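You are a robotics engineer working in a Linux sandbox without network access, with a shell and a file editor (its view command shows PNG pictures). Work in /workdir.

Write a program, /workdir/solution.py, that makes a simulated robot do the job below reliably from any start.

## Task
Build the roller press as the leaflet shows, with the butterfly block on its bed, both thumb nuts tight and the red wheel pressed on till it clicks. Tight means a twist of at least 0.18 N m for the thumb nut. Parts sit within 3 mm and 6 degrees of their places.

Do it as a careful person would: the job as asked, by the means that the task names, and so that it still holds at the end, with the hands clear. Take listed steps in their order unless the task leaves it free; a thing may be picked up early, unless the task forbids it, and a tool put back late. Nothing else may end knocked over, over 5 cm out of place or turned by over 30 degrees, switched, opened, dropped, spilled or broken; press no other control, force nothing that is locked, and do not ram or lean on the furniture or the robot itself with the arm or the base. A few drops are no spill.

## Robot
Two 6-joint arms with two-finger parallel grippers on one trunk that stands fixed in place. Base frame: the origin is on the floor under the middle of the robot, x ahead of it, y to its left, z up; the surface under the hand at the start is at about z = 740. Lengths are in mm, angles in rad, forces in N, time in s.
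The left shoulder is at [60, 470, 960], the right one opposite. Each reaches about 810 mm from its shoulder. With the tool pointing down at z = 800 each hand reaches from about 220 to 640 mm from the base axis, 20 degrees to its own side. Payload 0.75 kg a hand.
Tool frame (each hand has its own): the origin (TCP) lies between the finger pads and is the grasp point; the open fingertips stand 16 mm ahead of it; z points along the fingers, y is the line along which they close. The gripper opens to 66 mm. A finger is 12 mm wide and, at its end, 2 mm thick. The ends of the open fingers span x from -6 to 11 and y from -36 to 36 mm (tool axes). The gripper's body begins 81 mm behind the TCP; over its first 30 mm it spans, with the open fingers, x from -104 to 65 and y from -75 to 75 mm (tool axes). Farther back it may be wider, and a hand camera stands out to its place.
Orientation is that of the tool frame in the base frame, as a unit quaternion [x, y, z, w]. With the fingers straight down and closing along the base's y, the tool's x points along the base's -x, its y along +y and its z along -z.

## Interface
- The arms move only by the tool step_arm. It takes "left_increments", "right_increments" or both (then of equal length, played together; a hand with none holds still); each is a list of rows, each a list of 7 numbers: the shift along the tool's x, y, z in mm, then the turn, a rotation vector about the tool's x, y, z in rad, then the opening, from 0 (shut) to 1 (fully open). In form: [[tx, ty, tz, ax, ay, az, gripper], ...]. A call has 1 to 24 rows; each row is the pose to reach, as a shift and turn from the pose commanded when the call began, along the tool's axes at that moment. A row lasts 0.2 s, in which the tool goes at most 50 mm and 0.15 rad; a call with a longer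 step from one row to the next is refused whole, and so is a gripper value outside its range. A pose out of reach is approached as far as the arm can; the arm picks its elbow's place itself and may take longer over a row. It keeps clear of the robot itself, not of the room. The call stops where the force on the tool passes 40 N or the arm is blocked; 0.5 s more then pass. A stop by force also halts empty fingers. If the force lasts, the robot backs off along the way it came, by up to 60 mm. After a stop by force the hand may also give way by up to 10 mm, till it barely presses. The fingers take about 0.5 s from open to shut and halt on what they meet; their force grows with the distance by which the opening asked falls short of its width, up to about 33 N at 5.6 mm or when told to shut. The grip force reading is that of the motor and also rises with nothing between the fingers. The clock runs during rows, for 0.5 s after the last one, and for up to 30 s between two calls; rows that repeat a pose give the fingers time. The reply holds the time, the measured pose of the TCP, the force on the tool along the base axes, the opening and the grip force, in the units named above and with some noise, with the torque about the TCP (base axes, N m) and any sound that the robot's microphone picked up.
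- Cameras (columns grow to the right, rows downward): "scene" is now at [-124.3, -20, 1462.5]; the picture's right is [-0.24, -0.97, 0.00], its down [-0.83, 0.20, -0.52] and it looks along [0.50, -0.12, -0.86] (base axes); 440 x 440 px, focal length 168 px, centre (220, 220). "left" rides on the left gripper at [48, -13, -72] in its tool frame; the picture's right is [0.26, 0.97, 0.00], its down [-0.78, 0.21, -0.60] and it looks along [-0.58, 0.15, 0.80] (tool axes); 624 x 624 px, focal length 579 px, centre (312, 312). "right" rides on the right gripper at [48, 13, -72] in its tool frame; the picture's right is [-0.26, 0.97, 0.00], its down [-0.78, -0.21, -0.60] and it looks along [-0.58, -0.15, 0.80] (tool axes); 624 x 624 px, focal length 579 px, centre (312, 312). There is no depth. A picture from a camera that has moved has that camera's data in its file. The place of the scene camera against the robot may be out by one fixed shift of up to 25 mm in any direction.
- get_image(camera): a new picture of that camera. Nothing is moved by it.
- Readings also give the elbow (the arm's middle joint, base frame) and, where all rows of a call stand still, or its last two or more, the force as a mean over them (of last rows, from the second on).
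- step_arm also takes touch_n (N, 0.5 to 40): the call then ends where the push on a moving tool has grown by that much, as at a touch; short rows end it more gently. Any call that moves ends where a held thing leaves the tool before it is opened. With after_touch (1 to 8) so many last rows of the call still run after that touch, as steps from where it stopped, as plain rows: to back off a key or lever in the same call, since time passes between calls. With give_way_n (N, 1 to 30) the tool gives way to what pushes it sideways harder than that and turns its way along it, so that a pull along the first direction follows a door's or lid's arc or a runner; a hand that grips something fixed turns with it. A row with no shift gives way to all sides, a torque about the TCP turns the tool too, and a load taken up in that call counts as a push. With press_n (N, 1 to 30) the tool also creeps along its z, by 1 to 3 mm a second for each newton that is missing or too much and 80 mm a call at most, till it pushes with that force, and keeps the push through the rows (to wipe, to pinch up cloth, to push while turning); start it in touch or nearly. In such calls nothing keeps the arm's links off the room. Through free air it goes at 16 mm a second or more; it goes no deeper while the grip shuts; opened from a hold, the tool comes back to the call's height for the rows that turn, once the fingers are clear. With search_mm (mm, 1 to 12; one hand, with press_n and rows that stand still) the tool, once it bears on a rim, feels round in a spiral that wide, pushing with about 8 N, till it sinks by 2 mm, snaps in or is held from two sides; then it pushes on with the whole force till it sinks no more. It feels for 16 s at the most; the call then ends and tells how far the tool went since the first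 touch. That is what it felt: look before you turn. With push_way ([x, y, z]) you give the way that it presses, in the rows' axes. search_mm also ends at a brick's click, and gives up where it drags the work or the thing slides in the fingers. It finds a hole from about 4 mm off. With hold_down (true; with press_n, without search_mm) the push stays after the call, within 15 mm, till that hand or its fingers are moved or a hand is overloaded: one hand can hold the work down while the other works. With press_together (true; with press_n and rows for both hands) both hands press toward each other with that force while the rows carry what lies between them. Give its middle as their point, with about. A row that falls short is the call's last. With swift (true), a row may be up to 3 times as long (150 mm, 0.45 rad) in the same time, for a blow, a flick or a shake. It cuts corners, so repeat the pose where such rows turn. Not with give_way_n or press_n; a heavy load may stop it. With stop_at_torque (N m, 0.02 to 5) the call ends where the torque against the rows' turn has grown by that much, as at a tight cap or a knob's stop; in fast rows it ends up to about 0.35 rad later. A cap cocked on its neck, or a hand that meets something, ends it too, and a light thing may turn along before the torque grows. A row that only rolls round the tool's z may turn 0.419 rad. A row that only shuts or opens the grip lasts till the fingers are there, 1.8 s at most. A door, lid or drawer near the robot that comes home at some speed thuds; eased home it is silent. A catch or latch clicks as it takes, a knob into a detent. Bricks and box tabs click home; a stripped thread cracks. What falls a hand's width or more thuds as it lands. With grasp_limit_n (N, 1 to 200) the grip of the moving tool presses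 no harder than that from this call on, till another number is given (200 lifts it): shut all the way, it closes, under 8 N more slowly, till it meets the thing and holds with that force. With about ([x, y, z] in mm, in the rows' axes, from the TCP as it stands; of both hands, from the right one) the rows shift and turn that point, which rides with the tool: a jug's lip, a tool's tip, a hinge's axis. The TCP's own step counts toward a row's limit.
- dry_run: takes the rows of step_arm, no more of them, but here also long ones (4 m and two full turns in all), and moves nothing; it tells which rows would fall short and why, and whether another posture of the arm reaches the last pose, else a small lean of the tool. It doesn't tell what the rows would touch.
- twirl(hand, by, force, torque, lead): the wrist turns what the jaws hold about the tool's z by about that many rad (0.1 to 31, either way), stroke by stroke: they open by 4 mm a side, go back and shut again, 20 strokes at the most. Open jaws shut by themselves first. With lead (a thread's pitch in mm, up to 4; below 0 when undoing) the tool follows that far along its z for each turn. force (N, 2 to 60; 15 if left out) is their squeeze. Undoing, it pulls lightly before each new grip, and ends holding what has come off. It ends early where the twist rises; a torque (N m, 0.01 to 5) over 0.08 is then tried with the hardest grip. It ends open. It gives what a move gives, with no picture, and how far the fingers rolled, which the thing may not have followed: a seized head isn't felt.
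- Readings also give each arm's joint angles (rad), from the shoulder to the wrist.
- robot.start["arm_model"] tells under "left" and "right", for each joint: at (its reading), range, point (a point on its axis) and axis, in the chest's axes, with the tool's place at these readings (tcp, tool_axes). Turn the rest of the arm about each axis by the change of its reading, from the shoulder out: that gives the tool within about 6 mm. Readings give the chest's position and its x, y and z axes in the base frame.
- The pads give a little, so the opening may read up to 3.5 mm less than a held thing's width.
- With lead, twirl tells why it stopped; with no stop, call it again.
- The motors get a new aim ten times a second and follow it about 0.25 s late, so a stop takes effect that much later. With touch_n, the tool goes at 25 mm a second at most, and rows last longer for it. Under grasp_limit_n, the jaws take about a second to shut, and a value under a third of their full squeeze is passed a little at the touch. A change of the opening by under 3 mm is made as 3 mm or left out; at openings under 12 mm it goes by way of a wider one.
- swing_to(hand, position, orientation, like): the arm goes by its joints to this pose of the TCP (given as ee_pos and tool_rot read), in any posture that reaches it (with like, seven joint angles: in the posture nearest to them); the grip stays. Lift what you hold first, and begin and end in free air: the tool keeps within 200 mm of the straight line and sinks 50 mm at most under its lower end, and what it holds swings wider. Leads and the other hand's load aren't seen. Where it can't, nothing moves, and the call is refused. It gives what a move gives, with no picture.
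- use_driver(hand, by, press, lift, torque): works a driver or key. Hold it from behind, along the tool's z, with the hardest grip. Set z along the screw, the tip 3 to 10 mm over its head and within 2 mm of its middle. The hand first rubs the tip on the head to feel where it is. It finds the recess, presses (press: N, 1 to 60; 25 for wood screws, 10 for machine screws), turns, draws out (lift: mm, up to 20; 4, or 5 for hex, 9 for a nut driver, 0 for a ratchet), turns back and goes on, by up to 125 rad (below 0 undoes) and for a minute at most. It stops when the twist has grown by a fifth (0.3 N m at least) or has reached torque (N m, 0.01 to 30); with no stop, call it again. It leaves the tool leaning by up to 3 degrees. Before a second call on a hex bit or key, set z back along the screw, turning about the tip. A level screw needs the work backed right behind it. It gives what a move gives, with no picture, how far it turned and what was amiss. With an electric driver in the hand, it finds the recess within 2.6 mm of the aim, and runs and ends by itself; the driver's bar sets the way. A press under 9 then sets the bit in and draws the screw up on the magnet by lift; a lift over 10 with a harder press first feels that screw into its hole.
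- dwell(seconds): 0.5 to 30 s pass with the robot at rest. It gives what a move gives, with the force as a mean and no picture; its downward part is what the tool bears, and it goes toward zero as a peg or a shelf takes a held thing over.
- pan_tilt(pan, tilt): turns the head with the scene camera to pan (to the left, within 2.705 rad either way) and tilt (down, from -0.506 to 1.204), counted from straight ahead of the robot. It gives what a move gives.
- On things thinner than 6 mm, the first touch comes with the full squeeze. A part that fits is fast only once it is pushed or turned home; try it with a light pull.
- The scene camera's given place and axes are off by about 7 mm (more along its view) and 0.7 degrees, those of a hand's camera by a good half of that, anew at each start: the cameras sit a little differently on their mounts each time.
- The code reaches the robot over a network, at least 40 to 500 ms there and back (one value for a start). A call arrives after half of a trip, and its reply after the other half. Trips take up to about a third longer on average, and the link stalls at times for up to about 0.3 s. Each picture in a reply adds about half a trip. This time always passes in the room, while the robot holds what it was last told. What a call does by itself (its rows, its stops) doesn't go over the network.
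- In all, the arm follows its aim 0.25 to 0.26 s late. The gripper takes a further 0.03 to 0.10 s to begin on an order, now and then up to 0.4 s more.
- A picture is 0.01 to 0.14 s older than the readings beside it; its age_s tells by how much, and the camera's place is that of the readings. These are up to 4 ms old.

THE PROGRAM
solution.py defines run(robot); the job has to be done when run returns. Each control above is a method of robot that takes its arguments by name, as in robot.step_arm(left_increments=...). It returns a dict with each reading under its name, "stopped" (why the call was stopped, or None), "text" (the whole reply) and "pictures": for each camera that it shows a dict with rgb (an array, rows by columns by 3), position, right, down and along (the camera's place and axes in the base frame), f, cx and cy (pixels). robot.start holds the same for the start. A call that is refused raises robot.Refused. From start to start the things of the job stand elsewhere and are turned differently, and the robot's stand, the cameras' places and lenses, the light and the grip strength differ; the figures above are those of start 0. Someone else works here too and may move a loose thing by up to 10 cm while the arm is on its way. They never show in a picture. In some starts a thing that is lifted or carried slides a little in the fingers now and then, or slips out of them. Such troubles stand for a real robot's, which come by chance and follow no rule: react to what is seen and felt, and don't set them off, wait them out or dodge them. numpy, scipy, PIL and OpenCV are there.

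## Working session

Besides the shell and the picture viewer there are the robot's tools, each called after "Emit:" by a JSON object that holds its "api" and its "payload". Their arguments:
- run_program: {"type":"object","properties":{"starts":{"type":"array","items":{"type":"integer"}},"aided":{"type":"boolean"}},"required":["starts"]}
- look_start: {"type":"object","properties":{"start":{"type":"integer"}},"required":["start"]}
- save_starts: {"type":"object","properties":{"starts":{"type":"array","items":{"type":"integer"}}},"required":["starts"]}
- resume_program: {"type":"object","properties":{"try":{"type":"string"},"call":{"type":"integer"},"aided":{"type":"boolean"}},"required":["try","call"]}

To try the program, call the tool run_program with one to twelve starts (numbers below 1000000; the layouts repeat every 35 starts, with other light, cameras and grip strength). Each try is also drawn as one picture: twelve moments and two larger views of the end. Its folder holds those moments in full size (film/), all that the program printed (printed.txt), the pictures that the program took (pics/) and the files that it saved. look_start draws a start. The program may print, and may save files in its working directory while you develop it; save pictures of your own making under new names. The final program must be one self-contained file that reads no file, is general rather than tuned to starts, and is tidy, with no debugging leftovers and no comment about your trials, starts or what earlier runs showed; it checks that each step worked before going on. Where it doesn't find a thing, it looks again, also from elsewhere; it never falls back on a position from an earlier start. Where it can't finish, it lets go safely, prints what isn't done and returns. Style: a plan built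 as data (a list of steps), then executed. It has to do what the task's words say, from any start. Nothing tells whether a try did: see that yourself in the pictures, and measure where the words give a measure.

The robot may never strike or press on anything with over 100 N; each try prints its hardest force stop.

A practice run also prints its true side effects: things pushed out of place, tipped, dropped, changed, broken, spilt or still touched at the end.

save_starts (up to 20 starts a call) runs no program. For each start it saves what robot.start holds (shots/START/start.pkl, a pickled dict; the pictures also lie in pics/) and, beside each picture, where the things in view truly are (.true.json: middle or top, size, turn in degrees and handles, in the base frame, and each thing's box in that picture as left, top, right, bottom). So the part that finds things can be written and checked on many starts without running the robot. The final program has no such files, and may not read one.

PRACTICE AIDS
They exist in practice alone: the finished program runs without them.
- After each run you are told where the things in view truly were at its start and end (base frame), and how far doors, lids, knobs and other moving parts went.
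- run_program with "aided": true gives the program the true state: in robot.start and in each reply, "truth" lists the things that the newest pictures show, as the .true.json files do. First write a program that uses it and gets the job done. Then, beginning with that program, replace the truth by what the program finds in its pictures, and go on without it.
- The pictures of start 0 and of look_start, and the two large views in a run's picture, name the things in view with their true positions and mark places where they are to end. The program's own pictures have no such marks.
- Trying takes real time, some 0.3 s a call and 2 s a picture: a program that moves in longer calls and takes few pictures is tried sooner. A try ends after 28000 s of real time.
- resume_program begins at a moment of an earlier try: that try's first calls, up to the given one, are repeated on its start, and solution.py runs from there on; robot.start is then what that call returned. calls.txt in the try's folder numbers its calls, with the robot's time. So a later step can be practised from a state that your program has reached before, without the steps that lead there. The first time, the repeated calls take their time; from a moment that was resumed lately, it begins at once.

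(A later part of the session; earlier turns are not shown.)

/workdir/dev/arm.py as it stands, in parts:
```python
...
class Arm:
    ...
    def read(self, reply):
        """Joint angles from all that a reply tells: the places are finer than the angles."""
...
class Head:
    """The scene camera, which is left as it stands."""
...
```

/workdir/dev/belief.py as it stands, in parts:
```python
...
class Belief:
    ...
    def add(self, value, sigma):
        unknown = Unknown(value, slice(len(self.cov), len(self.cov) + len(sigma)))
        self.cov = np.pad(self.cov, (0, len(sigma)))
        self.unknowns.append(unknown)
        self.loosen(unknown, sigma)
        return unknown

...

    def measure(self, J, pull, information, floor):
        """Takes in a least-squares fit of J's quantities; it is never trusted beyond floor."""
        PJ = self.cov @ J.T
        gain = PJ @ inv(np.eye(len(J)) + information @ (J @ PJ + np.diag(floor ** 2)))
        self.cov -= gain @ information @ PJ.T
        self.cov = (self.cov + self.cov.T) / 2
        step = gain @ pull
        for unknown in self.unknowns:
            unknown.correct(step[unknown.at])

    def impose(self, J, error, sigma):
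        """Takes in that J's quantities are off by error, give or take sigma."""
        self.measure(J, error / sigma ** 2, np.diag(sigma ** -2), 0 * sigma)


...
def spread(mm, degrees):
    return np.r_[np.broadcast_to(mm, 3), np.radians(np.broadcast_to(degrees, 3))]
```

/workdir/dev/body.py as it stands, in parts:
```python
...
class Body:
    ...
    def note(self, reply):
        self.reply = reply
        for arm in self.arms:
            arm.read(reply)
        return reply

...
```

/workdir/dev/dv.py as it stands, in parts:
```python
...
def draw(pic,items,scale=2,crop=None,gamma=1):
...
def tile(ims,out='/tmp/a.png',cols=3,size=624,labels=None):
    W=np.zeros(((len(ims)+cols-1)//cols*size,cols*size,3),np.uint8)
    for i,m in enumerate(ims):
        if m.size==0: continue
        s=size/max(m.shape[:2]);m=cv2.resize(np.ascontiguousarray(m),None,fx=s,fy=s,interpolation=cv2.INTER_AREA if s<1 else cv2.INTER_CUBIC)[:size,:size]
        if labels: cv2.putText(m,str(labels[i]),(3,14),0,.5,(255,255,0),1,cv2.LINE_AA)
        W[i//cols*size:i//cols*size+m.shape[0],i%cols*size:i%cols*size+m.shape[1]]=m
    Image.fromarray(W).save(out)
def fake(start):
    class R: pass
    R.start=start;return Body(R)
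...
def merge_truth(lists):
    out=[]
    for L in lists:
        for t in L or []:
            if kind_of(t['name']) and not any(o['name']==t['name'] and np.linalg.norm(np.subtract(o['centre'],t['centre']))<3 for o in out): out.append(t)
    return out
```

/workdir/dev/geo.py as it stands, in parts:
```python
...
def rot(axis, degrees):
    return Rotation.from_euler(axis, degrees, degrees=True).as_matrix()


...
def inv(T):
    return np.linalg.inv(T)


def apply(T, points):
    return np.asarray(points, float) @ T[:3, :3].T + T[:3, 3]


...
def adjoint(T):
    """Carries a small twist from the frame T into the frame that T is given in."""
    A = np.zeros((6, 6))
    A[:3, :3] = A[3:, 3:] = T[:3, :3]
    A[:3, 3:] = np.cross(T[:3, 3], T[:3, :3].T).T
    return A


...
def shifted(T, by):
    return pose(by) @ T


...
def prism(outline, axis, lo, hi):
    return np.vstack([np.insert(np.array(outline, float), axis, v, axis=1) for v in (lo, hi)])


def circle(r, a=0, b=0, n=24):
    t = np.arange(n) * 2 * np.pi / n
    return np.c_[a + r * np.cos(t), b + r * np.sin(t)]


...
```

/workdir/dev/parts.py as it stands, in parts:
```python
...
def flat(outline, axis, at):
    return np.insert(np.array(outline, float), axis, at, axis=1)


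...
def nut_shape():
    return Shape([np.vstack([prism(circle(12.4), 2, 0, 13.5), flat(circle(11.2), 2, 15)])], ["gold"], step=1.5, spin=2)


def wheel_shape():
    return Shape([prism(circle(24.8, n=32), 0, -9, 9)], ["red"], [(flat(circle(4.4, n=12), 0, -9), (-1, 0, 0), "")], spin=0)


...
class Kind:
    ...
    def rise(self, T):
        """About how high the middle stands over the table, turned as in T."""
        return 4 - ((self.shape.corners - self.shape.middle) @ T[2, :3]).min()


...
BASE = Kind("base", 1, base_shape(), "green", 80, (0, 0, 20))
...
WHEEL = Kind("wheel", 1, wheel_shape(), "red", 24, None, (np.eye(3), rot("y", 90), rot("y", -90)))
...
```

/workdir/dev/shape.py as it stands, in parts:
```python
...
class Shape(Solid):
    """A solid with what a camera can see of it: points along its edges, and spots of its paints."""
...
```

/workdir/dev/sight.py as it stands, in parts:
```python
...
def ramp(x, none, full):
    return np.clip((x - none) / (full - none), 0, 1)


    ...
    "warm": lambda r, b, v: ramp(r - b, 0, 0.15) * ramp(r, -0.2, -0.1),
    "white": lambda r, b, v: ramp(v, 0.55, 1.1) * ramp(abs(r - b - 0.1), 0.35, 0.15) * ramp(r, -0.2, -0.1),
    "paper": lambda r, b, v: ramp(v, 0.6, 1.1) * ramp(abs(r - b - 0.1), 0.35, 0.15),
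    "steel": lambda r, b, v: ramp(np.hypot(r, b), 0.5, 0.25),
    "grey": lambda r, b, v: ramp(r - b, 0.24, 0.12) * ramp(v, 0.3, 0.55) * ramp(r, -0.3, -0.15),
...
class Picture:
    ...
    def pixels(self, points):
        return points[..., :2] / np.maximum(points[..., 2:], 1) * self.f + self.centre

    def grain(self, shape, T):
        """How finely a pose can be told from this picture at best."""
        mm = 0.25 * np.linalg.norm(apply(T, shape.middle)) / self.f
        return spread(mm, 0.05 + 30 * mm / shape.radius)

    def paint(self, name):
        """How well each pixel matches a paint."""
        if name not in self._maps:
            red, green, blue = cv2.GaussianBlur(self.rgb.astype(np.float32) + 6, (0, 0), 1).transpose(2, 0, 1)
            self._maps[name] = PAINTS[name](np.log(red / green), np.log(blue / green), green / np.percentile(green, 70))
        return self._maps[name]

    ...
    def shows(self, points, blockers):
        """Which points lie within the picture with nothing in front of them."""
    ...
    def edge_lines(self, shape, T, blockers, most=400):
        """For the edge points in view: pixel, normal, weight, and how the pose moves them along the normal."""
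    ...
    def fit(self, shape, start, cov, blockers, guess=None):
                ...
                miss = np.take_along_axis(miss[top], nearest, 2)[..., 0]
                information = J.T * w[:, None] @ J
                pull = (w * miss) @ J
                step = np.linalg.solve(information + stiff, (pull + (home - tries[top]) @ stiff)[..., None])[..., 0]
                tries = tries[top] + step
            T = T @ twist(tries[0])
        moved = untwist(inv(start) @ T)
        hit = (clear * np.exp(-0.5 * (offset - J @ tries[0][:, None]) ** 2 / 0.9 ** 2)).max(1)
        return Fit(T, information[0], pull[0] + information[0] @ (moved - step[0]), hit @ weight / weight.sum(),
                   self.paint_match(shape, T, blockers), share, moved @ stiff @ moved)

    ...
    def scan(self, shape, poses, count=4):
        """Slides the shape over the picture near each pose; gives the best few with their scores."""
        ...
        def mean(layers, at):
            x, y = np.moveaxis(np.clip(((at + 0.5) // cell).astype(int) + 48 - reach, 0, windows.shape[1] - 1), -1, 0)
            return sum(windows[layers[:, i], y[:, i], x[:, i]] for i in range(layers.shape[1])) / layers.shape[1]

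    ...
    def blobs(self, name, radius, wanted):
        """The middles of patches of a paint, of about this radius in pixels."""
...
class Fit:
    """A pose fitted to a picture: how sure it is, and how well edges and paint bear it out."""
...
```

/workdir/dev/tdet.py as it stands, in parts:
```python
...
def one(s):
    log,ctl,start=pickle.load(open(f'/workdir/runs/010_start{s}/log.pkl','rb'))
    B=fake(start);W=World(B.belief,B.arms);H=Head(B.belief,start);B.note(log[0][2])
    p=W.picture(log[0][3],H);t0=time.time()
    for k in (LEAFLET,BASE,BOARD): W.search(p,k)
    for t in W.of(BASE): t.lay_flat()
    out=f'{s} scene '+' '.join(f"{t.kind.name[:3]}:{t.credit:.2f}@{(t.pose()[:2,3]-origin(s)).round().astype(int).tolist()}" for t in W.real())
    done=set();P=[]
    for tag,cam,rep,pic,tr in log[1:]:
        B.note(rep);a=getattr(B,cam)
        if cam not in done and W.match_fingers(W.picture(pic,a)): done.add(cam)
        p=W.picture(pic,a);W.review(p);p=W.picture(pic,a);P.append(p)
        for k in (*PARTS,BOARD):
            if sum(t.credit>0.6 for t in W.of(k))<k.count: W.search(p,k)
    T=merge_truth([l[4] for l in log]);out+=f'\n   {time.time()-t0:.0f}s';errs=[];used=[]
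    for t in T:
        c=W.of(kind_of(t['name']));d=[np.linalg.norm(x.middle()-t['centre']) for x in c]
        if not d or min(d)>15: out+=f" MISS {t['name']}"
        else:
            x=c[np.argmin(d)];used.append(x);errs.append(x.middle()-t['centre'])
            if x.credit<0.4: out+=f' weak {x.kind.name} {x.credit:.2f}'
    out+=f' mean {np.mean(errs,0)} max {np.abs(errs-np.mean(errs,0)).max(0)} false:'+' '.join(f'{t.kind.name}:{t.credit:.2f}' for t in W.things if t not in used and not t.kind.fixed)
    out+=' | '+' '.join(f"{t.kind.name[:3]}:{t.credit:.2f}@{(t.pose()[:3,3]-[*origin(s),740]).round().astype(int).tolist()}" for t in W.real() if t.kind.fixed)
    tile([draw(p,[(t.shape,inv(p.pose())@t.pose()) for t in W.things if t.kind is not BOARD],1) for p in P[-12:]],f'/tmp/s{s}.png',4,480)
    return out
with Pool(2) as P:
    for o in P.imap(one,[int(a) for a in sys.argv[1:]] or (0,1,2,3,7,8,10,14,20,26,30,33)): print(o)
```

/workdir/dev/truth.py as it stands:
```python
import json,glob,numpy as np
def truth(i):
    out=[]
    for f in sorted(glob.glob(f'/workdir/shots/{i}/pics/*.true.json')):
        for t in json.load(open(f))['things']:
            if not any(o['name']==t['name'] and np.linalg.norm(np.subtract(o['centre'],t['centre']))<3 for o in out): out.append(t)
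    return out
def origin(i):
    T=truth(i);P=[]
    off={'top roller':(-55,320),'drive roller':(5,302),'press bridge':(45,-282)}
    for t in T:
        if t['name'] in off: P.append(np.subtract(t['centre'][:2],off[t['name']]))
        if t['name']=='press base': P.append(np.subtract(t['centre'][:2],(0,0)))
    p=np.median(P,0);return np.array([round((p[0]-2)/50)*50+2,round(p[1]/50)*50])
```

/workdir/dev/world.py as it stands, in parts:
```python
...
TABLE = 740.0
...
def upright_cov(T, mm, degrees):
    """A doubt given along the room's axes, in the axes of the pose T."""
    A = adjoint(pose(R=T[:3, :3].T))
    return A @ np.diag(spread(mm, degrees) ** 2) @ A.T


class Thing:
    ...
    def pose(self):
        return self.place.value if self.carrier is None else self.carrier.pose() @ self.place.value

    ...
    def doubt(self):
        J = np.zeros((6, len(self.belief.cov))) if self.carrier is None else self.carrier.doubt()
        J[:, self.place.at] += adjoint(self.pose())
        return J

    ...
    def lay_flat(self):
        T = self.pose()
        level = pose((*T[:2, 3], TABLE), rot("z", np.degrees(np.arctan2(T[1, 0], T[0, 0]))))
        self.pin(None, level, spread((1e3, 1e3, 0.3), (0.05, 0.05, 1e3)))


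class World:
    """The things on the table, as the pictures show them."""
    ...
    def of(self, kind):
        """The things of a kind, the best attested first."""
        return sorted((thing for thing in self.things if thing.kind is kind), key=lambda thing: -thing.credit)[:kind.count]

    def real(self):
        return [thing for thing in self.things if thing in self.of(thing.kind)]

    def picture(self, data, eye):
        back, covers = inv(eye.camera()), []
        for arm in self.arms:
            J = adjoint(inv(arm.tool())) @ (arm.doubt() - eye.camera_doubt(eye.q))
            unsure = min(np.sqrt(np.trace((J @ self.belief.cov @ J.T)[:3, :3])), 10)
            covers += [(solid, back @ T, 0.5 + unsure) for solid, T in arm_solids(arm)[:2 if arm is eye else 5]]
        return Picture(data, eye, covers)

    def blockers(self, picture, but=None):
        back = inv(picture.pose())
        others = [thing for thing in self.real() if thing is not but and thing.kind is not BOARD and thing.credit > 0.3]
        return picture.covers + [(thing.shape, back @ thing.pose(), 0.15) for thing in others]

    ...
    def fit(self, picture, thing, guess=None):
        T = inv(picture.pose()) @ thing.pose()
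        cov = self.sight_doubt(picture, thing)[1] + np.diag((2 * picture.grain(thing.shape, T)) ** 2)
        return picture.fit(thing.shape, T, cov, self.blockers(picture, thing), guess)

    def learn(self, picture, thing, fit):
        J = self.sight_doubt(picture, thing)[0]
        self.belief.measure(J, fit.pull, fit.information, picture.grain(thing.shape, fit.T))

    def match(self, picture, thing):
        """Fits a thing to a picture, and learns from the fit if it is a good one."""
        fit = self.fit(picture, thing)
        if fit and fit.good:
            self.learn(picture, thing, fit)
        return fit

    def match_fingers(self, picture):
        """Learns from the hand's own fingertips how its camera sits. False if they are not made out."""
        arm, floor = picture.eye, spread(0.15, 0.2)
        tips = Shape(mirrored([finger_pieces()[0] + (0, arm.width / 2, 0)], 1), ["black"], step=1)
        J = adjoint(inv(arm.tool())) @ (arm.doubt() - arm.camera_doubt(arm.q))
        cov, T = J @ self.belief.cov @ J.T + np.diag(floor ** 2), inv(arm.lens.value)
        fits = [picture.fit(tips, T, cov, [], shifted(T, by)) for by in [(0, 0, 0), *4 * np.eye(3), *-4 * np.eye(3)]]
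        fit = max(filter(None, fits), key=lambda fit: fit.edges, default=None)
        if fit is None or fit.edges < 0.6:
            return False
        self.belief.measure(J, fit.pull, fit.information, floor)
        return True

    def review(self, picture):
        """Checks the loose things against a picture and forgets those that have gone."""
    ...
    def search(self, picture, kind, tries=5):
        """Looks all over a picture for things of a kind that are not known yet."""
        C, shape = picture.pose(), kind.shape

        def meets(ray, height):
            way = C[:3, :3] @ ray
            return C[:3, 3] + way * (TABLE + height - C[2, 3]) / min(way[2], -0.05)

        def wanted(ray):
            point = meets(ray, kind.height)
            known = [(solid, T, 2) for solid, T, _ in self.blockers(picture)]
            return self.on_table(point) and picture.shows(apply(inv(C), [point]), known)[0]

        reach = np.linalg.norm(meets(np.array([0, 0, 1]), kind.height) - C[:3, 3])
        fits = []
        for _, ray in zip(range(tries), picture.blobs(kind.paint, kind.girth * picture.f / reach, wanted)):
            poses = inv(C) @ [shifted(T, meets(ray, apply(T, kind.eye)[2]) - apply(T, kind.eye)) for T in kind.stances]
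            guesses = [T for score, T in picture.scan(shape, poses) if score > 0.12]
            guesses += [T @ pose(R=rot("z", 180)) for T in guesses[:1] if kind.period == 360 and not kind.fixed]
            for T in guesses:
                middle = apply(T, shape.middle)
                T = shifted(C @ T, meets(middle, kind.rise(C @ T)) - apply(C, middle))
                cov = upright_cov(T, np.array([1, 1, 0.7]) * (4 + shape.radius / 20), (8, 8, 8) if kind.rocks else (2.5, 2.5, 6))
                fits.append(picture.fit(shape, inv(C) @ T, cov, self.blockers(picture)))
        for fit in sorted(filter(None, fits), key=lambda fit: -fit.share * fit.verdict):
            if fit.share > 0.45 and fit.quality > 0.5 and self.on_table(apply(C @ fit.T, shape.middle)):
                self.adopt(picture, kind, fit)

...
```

View /tmp/s0.png

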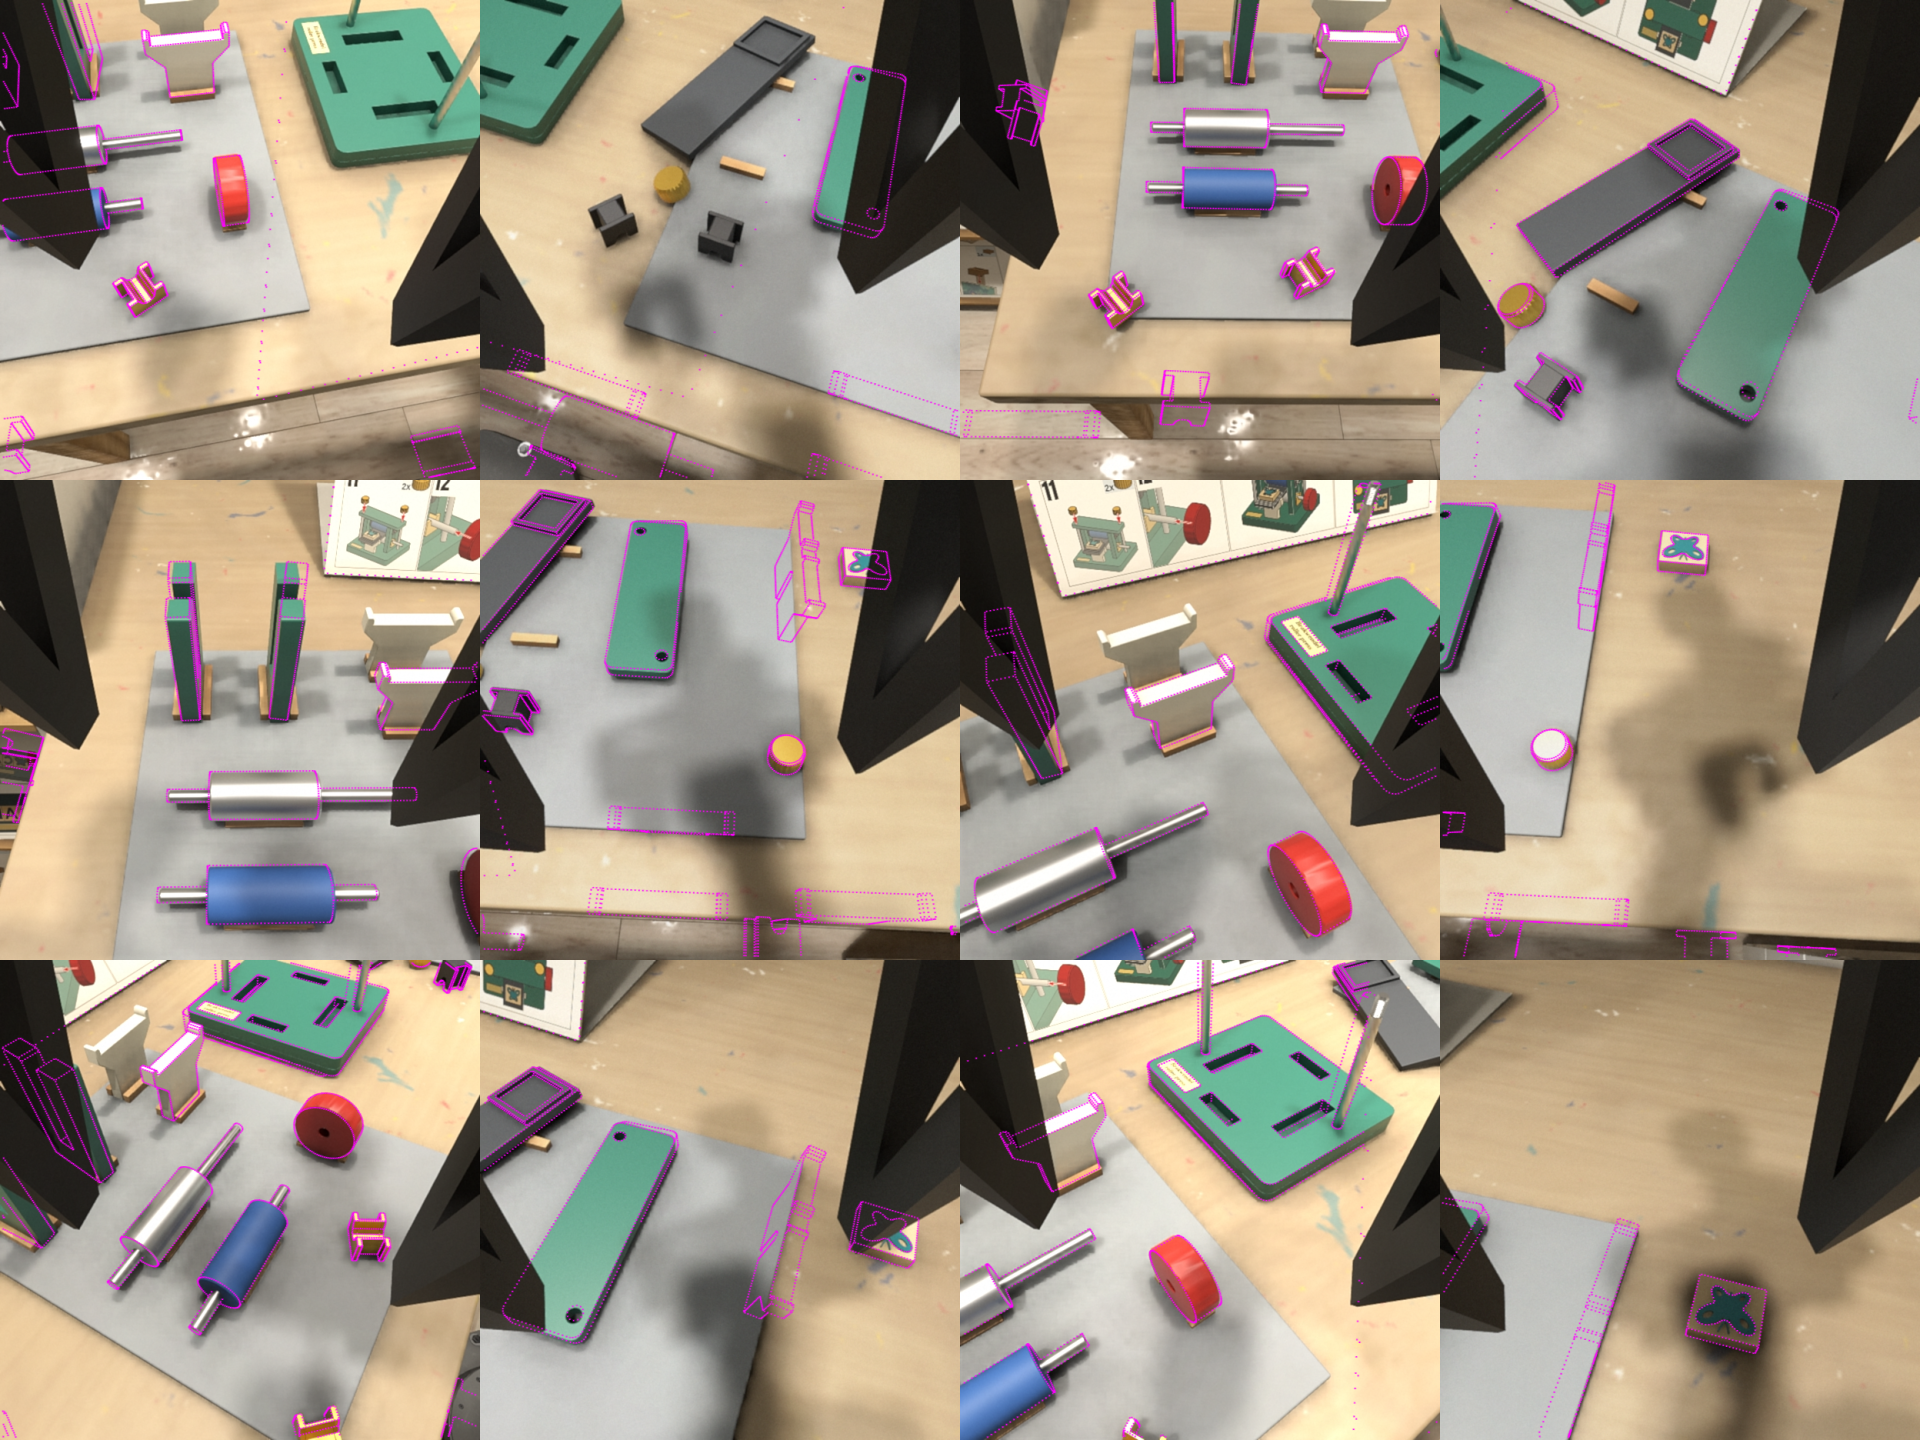

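```bash
cd /workdir/dev && python3 - <<'E'
t=open('belief.py').read()
t=t.replace('''    def measure(self, J, pull, information, floor):
        """Takes in a least-squares fit of J's quantities; it is never trusted beyond floor."""
        PJ = self.cov @ J.T
        gain = PJ @ inv(np.eye(len(J)) + information @ (J @ PJ + np.diag(floor ** 2)))
        self.cov -= gain @ information @ PJ.T
        self.cov = (self.cov + self.cov.T) / 2
        step = gain @ pull
''','''    def measure(self, J, pull, information, floor, only=None):
        """Takes in a fit of J's quantities, never trusted beyond floor, for all unknowns or only one."""
        PJ = self.cov @ J.T
        gain = PJ @ inv(np.eye(len(J)) + information @ (J @ PJ + np.diag(floor ** 2)))
        free = np.zeros(len(self.cov), bool)
        free[slice(None) if only is None else only.at] = True
        self.cov -= gain @ information @ PJ.T * (free | free[:, None])
        self.cov = (self.cov + self.cov.T) / 2
        step = gain @ pull * free
''')
open('belief.py','w').write(t)
t=open('sight.py').read()
t=t.replace('''        return Fit(T, information[0], pull[0] + information[0] @ (moved - step[0]), hit @ weight / weight.sum(),
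''','''        overall, across = hit @ weight / weight.sum(), weight * (circle(1, n=12)[:6] @ n.T) ** 4
        edges = np.sqrt(overall * ((across @ hit + 4 * overall) / (across.sum(1) + 4)).min())
        return Fit(T, information[0], pull[0] + information[0] @ (moved - step[0]), edges,
''')
t=t.replace('''"white": lambda r, b, v: ramp(v, 0.55, 1.1) * ramp(abs(r - b - 0.1), 0.35, 0.15) * ramp(r, -0.2, -0.1),''','''"white": lambda r, b, v: ramp(v, 0.3, 0.8) * ramp(abs(r - b - 0.1), 0.35, 0.15) * ramp(r, -0.2, -0.1),''')
t=t.replace('''    "paper": lambda r, b, v: ramp(v, 0.6, 1.1) * ramp(abs(r - b - 0.1), 0.35, 0.15),\n''','''    "paper": lambda r, b, v: ramp(v, 0.6, 1.1) * ramp(abs(r - b - 0.1), 0.35, 0.15),\n''')
open('sight.py','w').write(t)
t=open('world.py').read()
t=t.replace('''        self.belief.measure(J, fit.pull, fit.information, picture.grain(thing.shape, fit.T))
''','''        trusted = thing.kind is BASE or thing.credit > 0.55 and not thing.kind.fixed
        self.belief.measure(J, fit.pull, fit.information, self.floor(picture, thing), None if trusted else thing.place)

    def floor(self, picture, thing):
        """How finely a pose can be told from a picture at best."""
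        mm = 0.25 * np.linalg.norm(thing.middle() - picture.pose()[:3, 3]) / picture.f + 2 * thing.kind.fixed
        return spread(mm, 0.05 + 30 * mm / thing.shape.radius)
''').replace("(2 * picture.grain(thing.shape, T))","(2 * self.floor(picture, thing))")
a=t.index("        fits = []\n        for _, ray");b=t.index("        for fit in sorted(filter")
t=t[:a]+'''        guesses, fits = [], []
        for _, ray in zip(range(tries), picture.blobs(kind.paint, kind.girth * picture.f / reach, wanted)):
            poses = inv(C) @ [shifted(T, meets(ray, apply(T, kind.eye)[2]) - apply(T, kind.eye)) for T in kind.stances]
            guesses += picture.scan(shape, poses)
        guesses = [T for score, T in sorted(guesses, key=lambda guess: -guess[0])[:4 + 3 * kind.count] if score > 0.12]
        guesses += [T @ pose(R=rot("z", 180)) for T in guesses[:2] if kind.period == 360 and not kind.fixed]
        for T in guesses:
            middle = apply(T, shape.middle)
            T = shifted(C @ T, meets(middle, kind.rise(C @ T)) - apply(C, middle))
            cov = upright_cov(T, 4 + shape.radius / 25, (8, 8, 8) if kind.rocks else (2.5, 2.5, 6))
            fits.append(picture.fit(shape, inv(C) @ T, cov, self.blockers(picture)))
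'''+t[b:]
t=t.replace("tries=5","tries=8")
open('world.py','w').write(t)
t=open('sight.py').read()
a=t.index("    def grain");b=t.index("    def paint(self")
open('sight.py','w').write(t[:a]+t[b:])
t=open('tdet.py').read()
t=t.replace("errs.append(x.middle()-t['centre'])","errs.append(x.middle()-t['centre']);NM.append(t['name'])").replace("errs=[];","errs=[];NM=[];")
t=t.replace("max {np.abs(errs-np.mean(errs,0)).max(0)} false:'","max {np.abs(errs-np.mean(errs,0)).max(0)} {NM[np.linalg.norm(errs-np.mean(errs,0),axis=1).argmax()]} false:'").replace("if t not in used and not t.kind.fixed","if t not in used and not t.kind.fixed and t.credit>0.15")
t=t.replace("out=f'{s} scene '+' '.join(f\"{t.kind.name[:3]}:{t.credit:.2f}@{(t.pose()[:2,3]-origin(s)).round().astype(int).tolist()}\" for t in W.real())","out=f'{s} scene '+' '.join(f\"{t.kind.name[:3]}:{t.credit:.2f}\" for t in W.real())").replace("f'\\n   {time","f' | {time")
open('tdet.py','w').write(t)
E
python3 tdet.py 0 10 20 26
```

```text
0 scene lea:0.55 bas:0.40 boa:0.36 boa:0.27 | 39s weak pressure block 0.39 MISS thumb nut mean [ 6.48 -6.47 -2.89] max [6.71 4.31 5.25] thumb nut false:thumb nut:0.19 | lea:1.00@[245, 29, 4] boa:1.00@[8, 275, -3] boa:0.92@[1, -289, 1]
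10 scene lea:0.55 bas:0.47 boa:0.30 boa:0.26 | 31s mean [ 2.43 -5.17 -1.95] max [9.26 3.6  4.65] thumb nut false: | lea:1.00@[228, 87, 5] boa:1.00@[-2, -286, -2] boa:1.00@[8, 282, -1]
20 scene lea:0.53 bas:0.34 boa:0.34 boa:0.26 | 35s MISS bed rest mean [-1.85 -4.59 -2.02] max [3.09 2.92 3.09] pressure block false: | lea:0.79@[185, 40, 15] boa:1.00@[-24, -279, 1] boa:0.94@[-1, 276, -2]
26 scene lea:0.55 bas:0.39 boa:0.30 boa:0.17 | 36s mean [ 4.55  5.87 -2.17] max [5.68 2.52 4.75] pressure block false: | lea:1.00@[243, 61, 5] boa:1.00@[-1, 288, -2] boa:0.65@[7, -276, -2]
```

```bash
cd /workdir/dev && cat > /tmp/t3.py <<'E'
exec(open('tdet.py').read().split('with Pool')[0].replace("    return out","    return out,NM,np.array(errs),np.array([x.middle() for x in used]),[np.sqrt(np.diag(upright(x,B)))for x in used]").replace("def one","def upright(x,B):\n    J=adjoint(pose(-x.middle()))@x.doubt();return (J@B.belief.cov@J.T)[:3,:3]\ndef one"))
R={}
with Pool(2) as P:
    for o,NM,E,X,S in P.imap(one,(0,1,2,3,7,8,10,14,20,26,30,33)):
        print(o.split('| lea')[0])
        c=X-X.mean(0);A=np.vstack([np.c_[np.ones(len(c)),0*c[:,0],-c[:,1]],np.c_[0*c[:,0],np.ones(len(c)),c[:,0]]]);k=np.linalg.lstsq(A,np.r_[E[:,0],E[:,1]],rcond=None)[0]
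        E[:,:2]-=(A@k).reshape(2,-1).T
        for n,e,s in zip(NM,E,S): R.setdefault(n,[]).append(np.r_[e,s[2]])
for n,e in R.items(): e=np.array(e);print(f'{n:26s}',e.mean(0),e[:,:3].std(0))
E
python3 - < /tmp/t3.py
```

```text
0 scene lea:0.55 bas:0.40 boa:0.36 boa:0.27 | 40s weak pressure block 0.39 MISS thumb nut mean [ 6.48 -6.47 -2.89] max [6.71 4.31 5.25] thumb nut false:thumb nut:0.19 
1 scene lea:0.50 bas:0.37 boa:0.42 boa:0.30 | 43s weak cheek 0.37 weak bed rest 0.17 mean [ 3.47  1.97 -1.92] max [4.99 2.32 2.72] butterfly printing block false:wheel:1.00 
2 scene lea:0.54 bas:0.42 boa:0.29 boa:0.28 | 38s MISS bed rest weak bearing 0.33 mean [ 0.41  5.4  -2.09] max [3.51 3.45 3.85] thumb nut false:wheel:1.00 thumb nut:0.24 thumb nut:0.17 
3 scene lea:0.56 bas:0.45 boa:0.37 boa:0.30 | 40s weak bearing 0.22 mean [ 2.43 -2.76 -2.47] max [1.75 4.09 2.52] pressure block false:wheel:0.79 pressure block:0.22 
7 scene lea:0.54 bas:0.49 boa:0.36 boa:0.26 | 42s MISS press bridge weak thumb nut 0.35 mean [ 7.07  5.7  -1.86] max [4.78 4.27 8.83] thumb nut false:bridge:0.50 wheel:1.00 
8 scene lea:0.52 bas:0.37 boa:0.38 boa:0.35 | 41s weak pressure block 0.36 weak wheel 0.26 weak thumb nut 0.25 mean [-0.49  1.63 -2.43] max [3.04 2.41 7.54] thumb nut false: 
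10 scene lea:0.55 bas:0.47 boa:0.30 boa:0.25 | 30s mean [ 4.1  -4.28 -2.07] max [8.62 4.02 3.62] thumb nut false: 
14 scene lea:0.53 bas:0.42 boa:0.43 boa:0.32 | 48s MISS brass bearing mean [ 5.14  4.81 -2.08] max [5.24 1.81 2.52] pressure block false:bearing:0.55 bearing:0.43 bearing:0.43 bearing:0.44 bearing:0.81 bearing:0.50 bearing:0.60 
20 scene lea:0.53 bas:0.34 boa:0.34 boa:0.26 | 37s weak cheek 0.39 MISS bed rest mean [-1.75 -4.92 -2.26] max [4.05 2.86 3.21] slotted cheek false: 
26 scene lea:0.55 bas:0.38 boa:0.29 boa:0.17 | 40s MISS butterfly printing block mean [ 5.94  7.69 -2.1 ] max [7.69 3.75 8.53] thumb nut false:butterfly block:1.00 
30 scene lea:0.56 bas:0.34 boa:0.32 | 34s mean [ 0.66  4.71 -2.05] max [6.98 3.4  4.83] butterfly printing block false: 
33 scene lea:0.56 bas:0.40 boa:0.37 boa:0.26 | 39s mean [ 3.8   0.32 -2.34] max [6.12 2.6  4.43] press bed false:wheel:1.00 
press base                 [ 0.02  0.25 -0.88  0.3 ] [0.27 0.32 0.11]
slotted cheek              [ 1.34  1.26 -2.92  0.69] [0.58 0.94 0.7 ]
brass bearing              [-0.97  0.97 -2.75  0.59] [0.48 0.6  0.59]
pressure block             [ 0.55 -1.47 -2.77  0.72] [0.95 1.12 0.91]
bed rest                   [ 0.41  0.86 -2.92  0.43] [0.51 0.4  0.41]
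drive roller               [-0.74  1.33 -2.03  0.48] [0.41 0.39 0.25]
top roller                 [-0.92  1.32 -2.29  0.5 ] [0.33 0.48 0.44]
press bed                  [ 0.52 -0.89 -2.41  0.45] [2.66 0.6  0.71]
butterfly printing block   [ 1.42 -1.53 -3.33  0.81] [0.66 0.93 0.64]
press bridge               [ 0.39 -1.   -2.37  0.52] [0.89 0.52 0.49]
thumb nut                  [-1.7  -1.46  1.15  0.71] [1.18 0.99 2.22]
hand wheel                 [ 0.07  0.17 -5.15  0.5 ] [0.83 0.49 1.53]
```

```bash
cd /workdir/dev && cat > /tmp/t3.py <<'E'
from dv import *
from multiprocessing import Pool
def one(s):
    log,ctl,start=pickle.load(open(f'/workdir/runs/010_start{s}/log.pkl','rb'))
    B=fake(start);W=World(B.belief,B.arms);H=Head(B.belief,start);B.note(log[0][2])
    p=W.picture(log[0][3],H)
    for k in (LEAFLET,BASE,BOARD): W.search(p,k)
    for t in W.of(BASE): t.lay_flat()
    done=set();P=[]
    for tag,cam,rep,pic,tr in log[1:]:
        B.note(rep);a=getattr(B,cam)
        if cam not in done and W.match_fingers(W.picture(pic,a)): done.add(cam)
        p=W.picture(pic,a);W.review(p);p=W.picture(pic,a);P.append(p)
        for k in (*PARTS,BOARD):
            if sum(t.credit>0.6 for t in W.of(k))<k.count: W.search(p,k)
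    pickle.dump((W.things,P,merge_truth([l[4] for l in log]),W),open(f'/tmp/w{s}.pkl','wb'))
with Pool(2) as P: P.map(one,(0,1,2,3,7,8,10,14,20,26,30,33))
E
python3 - < /tmp/t3.py; cat > /tmp/t4.py <<'E'
from dv import *
R={}
for s in (0,1,2,3,7,8,10,14,20,26,30,33):
    things,P,T,W=pickle.load(open(f'/tmp/w{s}.pkl','rb'))
    def tr(x): return min(T,key=lambda t:np.linalg.norm(x.middle()-t['centre']))
    base=[t for t in things if t.kind.name=='base'][0]
    for p in P:
        F={}
        for x in things:
            if x.credit>0.6 and not x.kind.fixed:
                bl=p.covers+[(y.shape,inv(p.pose())@y.pose(),.15) for y in things if y is not x and not y.kind.fixed]
                f=p.fit(x.shape,inv(p.pose())@x.pose(),np.diag(spread(3,1)**2),bl)
                if f and f.share>0.7 and f.quality>0.55: F[x]=f
        for x,f in F.items():
            m=apply(f.T,x.shape.middle);C=p.pose();ray=C[:3,:3]@m
            # depth by size against depth by the filter
            R.setdefault(x.kind.name,[]).append((np.linalg.norm(m)/np.linalg.norm(x.middle()-C[:3,3])*100-100,
               (apply(inv(F[base].T),m)[2]+740-tr(x)['centre'][2]) if base in F else np.nan))
for n,e in R.items(): e=np.array(e);print(f'{n:20s}',len(e),np.nanmedian(e,0),np.nanstd(e,0),np.isfinite(e[:,1]).sum())
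E
python3 - < /tmp/t4.py
```

```text
base                 84 [-0.07 -0.75] [0.16 0.  ] 84
bed rest             121 [ 0.34 -3.89] [0.49 1.42] 62
top roller           53 [-0.29 -3.73] [0.49 1.44] 23
drive roller         67 [-0.27 -2.81] [0.36 1.05] 26
wheel                62 [ 1.52 -7.09] [0.7  7.54] 35
bed                  50 [ 0.21 -3.87] [0.5  1.46] 24
pressure block       60 [ 0.76 -4.75] [0.5  1.15] 21
bridge               53 [ 0.1  -3.28] [0.37 0.57] 16
cheek                19 [ 0.1  -2.74] [0.32 0.4 ] 3
butterfly block      46 [ 0.16 -3.78] [0.24 0.58] 9
thumb nut            40 [-0.7  -1.11] [0.74 2.38] 22
bearing              59 [ 0.57 -4.4 ] [0.3 1.3] 27
```

```bash
cd /workdir/dev && cat > /tmp/t4.py <<'E'
from dv import *
ims=[]
for s in (1,8,14):
    things,P,T,W=pickle.load(open(f'/tmp/w{s}.pkl','rb'))
    base=[t for t in things if t.kind.name=='base'][0]
    c=[]
    for p in P:
        f=p.fit(base.shape,inv(p.pose())@base.pose(),np.diag(spread(3,1)**2),p.covers)
        if f and f.share>.8: c.append((inv(f.T)[2,3]/np.linalg.norm(inv(f.T)[:3,3]),p,f))
    _,p,f=min(c,key=lambda c:c[0])
    K=np.array([(x,y,10) for x in(-83,83) for y in(-68,68)]);k=K[np.argsort(apply(f.T,K)[:,2])[0]]
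    for pt in (k,(68,16,120)):
        u=p.pixels(apply(f.T,pt));im=cv2.resize(p.rgb,None,fx=6,fy=6,interpolation=cv2.INTER_CUBIC)
        for v in (p.edge_lines(base.shape,f.T,[],3000)[0]+.5)*6-.5: cv2.circle(im,tuple(v.astype(int)),1,(255,0,255),-1)
        x,y=(u*6).astype(int);ims.append(im[max(y-300,0):y+300,max(x-300,0):x+300][::-1,::-1])
tile(ims[0::2]+ims[1::2],cols=3,size=500)
E
python3 - < /tmp/t4.py
```

```text
(no output)
```

View /tmp/a.png

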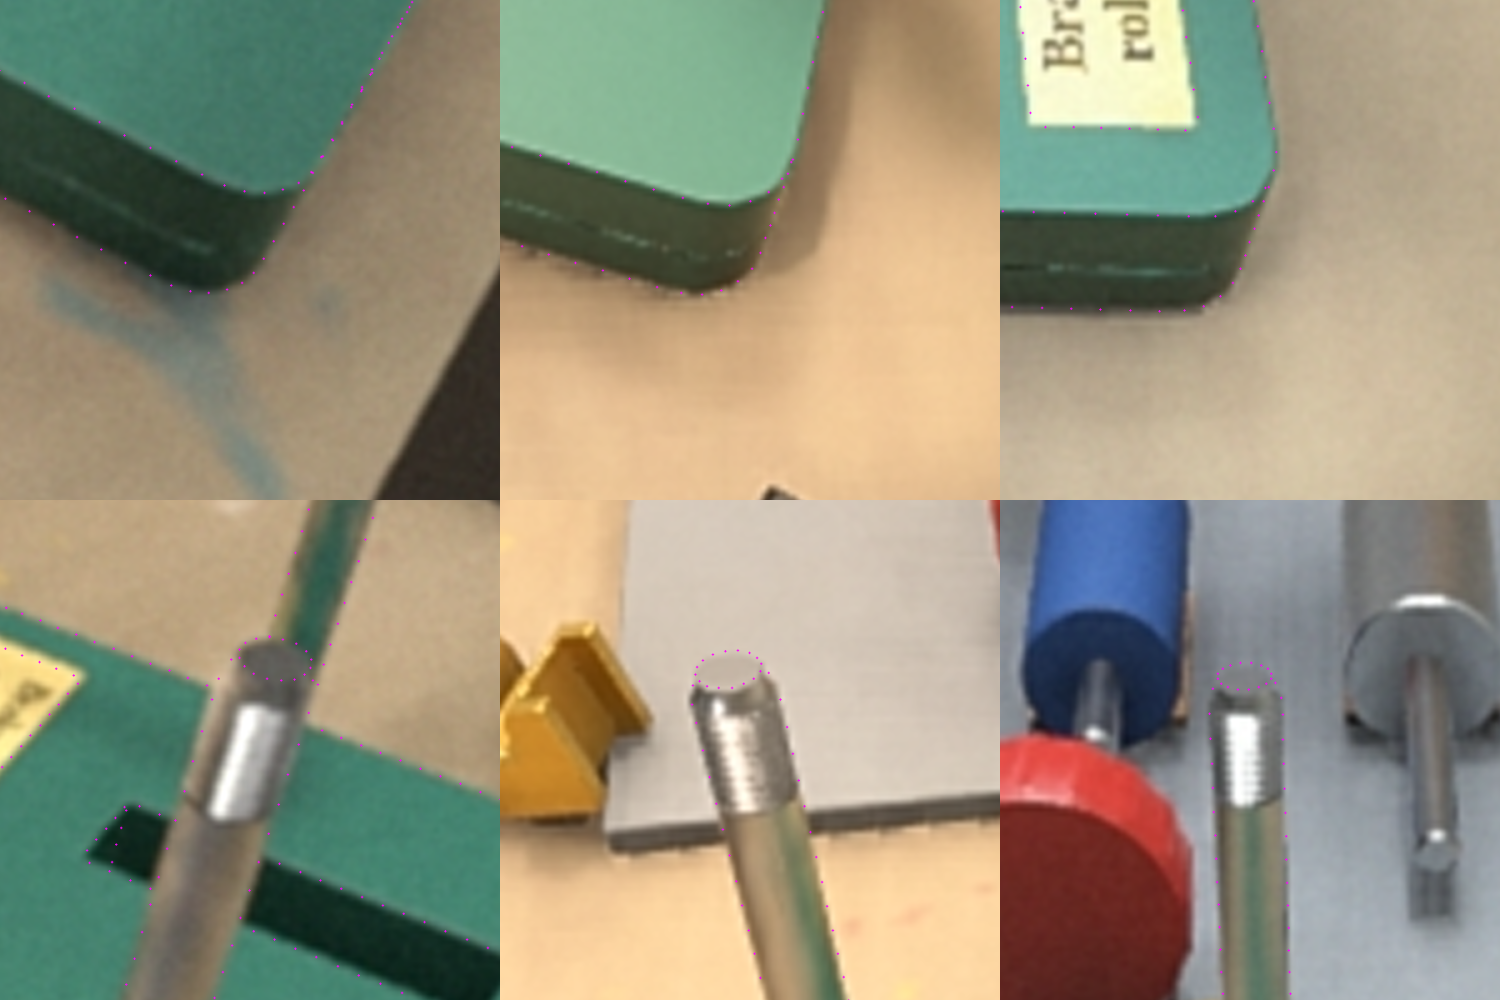

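```bash
cd /workdir/dev && python3 - <<'E'
t=open('belief.py').read()
t=t.replace("information @ (J @ PJ + np.diag(floor ** 2))","information @ (J @ PJ + floor)").replace("np.diag(sigma ** -2), 0 * sigma)","np.diag(sigma ** -2), 0)")
open('belief.py','w').write(t)
t=open('world.py').read()
a=t.index("        mm = 0.25 * np.linalg");b=t.index("    def match(self")
t=t[:a]+'''        ray = apply(inv(thing.pose()), picture.pose()[:3, 3]) - thing.shape.middle
        mm = 0.25 * np.linalg.norm(ray) / picture.f + 2 * thing.kind.fixed
        cov = np.diag(spread(mm, 0.05 + 30 * mm / thing.shape.radius) ** 2)
        cov[:3, :3] += np.outer(ray, ray) * (0.15 / thing.shape.radius) ** 2
        A = adjoint(pose(thing.shape.middle))
        return A @ cov @ A.T

'''+t[b:]
t=t.replace("np.diag((2 * self.floor(picture, thing)) ** 2)","3 * self.floor(picture, thing)")
t=t.replace("arm, floor = picture.eye, spread(0.15, 0.2)","arm, floor = picture.eye, np.diag(spread(0.15, 0.2) ** 2)").replace("J.T + np.diag(floor ** 2), inv","J.T + floor, inv")
t=t.replace("level = pose((*T[:2, 3], TABLE),","level = pose((*T[:2, 3], TABLE + 3),")
open('world.py','w').write(t)
t=open('parts.py').read()
t=t.replace('''Shape([prism(circle(24.8, n=32), 0, -9, 9)], ["red"]''','''Shape([np.vstack([prism(circle(24.8, n=32), 0, -8, 8), prism(circle(23.8, n=32), 0, -9, 9)])], ["red"]''')
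t=t.replace("prism(circle(12.4), 2, 0, 13.5), flat(circle(11.2), 2, 15)","prism(circle(12.5), 2, 0, 13.5), flat(circle(11.3), 2, 15)")
open('parts.py','w').write(t)
t=open('tdet.py').read()
t=t.replace('''out+=f" MISS {t['name']}"''','''
            out+=f" MISS {t['name']}"
            for p in P:
                u=p.pixels(apply(inv(p.pose()),t['centre']))
                if p.shows(apply(inv(p.pose()),[t['centre']]),p.covers)[0]:
                    im=draw(p,[(x.shape,inv(p.pose())@x.pose()) for x in W.things if not x.kind.fixed],2)[::-1,::-1];x,y=(2*u).astype(int)
                    ims.append((f"{s} {t['name']}",im[max(y-150,0):y+150,max(x-150,0):x+150][::-1,::-1]))''').replace("errs=[];","errs=[];ims=[];")
t=t.replace("    return out","    return out,ims").replace("for o in P.imap","IM=[]\n    for o,ims in P.imap").replace(": print(o)",": print(o.split('| lea')[0]);IM+=ims[:5]\nif IM: tile([m for _,m in IM],cols=6,size=300,labels=[l for l,_ in IM])")
t=t.replace("if t not in used and not","if t not in used and t.kind is not WHEEL and not")
open('tdet.py','w').write(t)
E
python3 tdet.py
```

```text
0 scene lea:0.55 bas:0.40 boa:0.36 boa:0.27 | 40s MISS thumb nut mean [ 3.14 -5.6   0.24] max [7.26 3.21 2.88] slotted cheek false: 
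1 scene lea:0.50 bas:0.37 boa:0.42 boa:0.30 | 39s weak cheek 0.37 weak bed rest 0.16 mean [3.1  1.83 0.97] max [5.1  2.41 2.08] butterfly printing block false:pressure block:0.20 
2 scene lea:0.54 bas:0.42 boa:0.29 boa:0.28 | 37s MISS bed rest mean [0.3  4.63 0.73] max [3.34 2.85 1.4 ] thumb nut false: 
3 scene lea:0.56 bas:0.45 boa:0.37 boa:0.33 | 46s weak bearing 0.23 mean [ 1.91 -2.79  0.61] max [2.01 2.01 1.7 ] slotted cheek false: 
7 scene lea:0.54 bas:0.49 boa:0.36 boa:0.26 | 41s MISS press bridge mean [6.73 5.49 0.72] max [4.98 3.23 2.84] butterfly printing block false:bridge:0.56 
8 scene lea:0.52 bas:0.37 boa:0.38 boa:0.35 | 40s weak pressure block 0.36 weak thumb nut 0.25 mean [-0.9   2.7   0.65] max [2.01 1.86 4.15] thumb nut false:bed:0.19 
10 scene lea:0.55 bas:0.47 boa:0.30 boa:0.26 | 30s mean [ 2.79 -5.42  1.08] max [7.78 3.52 2.12] slotted cheek false: 
14 scene lea:0.53 bas:0.42 boa:0.43 boa:0.31 | 41s weak bed 0.35 mean [5.87 5.62 1.35] max [4.08 3.24 6.52] press bed false:bed:0.31 
20 scene lea:0.53 bas:0.34 boa:0.34 boa:0.27 | 36s MISS bed rest mean [-1.07 -3.06  0.99] max [2.38 2.63 1.72] pressure block false: 
26 scene lea:0.55 bas:0.39 boa:0.30 boa:0.17 | 39s mean [1.67 3.76 0.66] max [4.96 2.66 2.48] butterfly printing block false: 
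30 scene lea:0.56 bas:0.34 boa:0.32 boa:0.28 | 34s weak cheek 0.32 mean [0.69 5.4  0.9 ] max [7.17 4.2  2.44] brass bearing false: 
33 scene lea:0.56 bas:0.40 boa:0.37 boa:0.26 | 41s mean [3.74 1.54 0.76] max [6.6  2.32 2.63] press bed false: 
```

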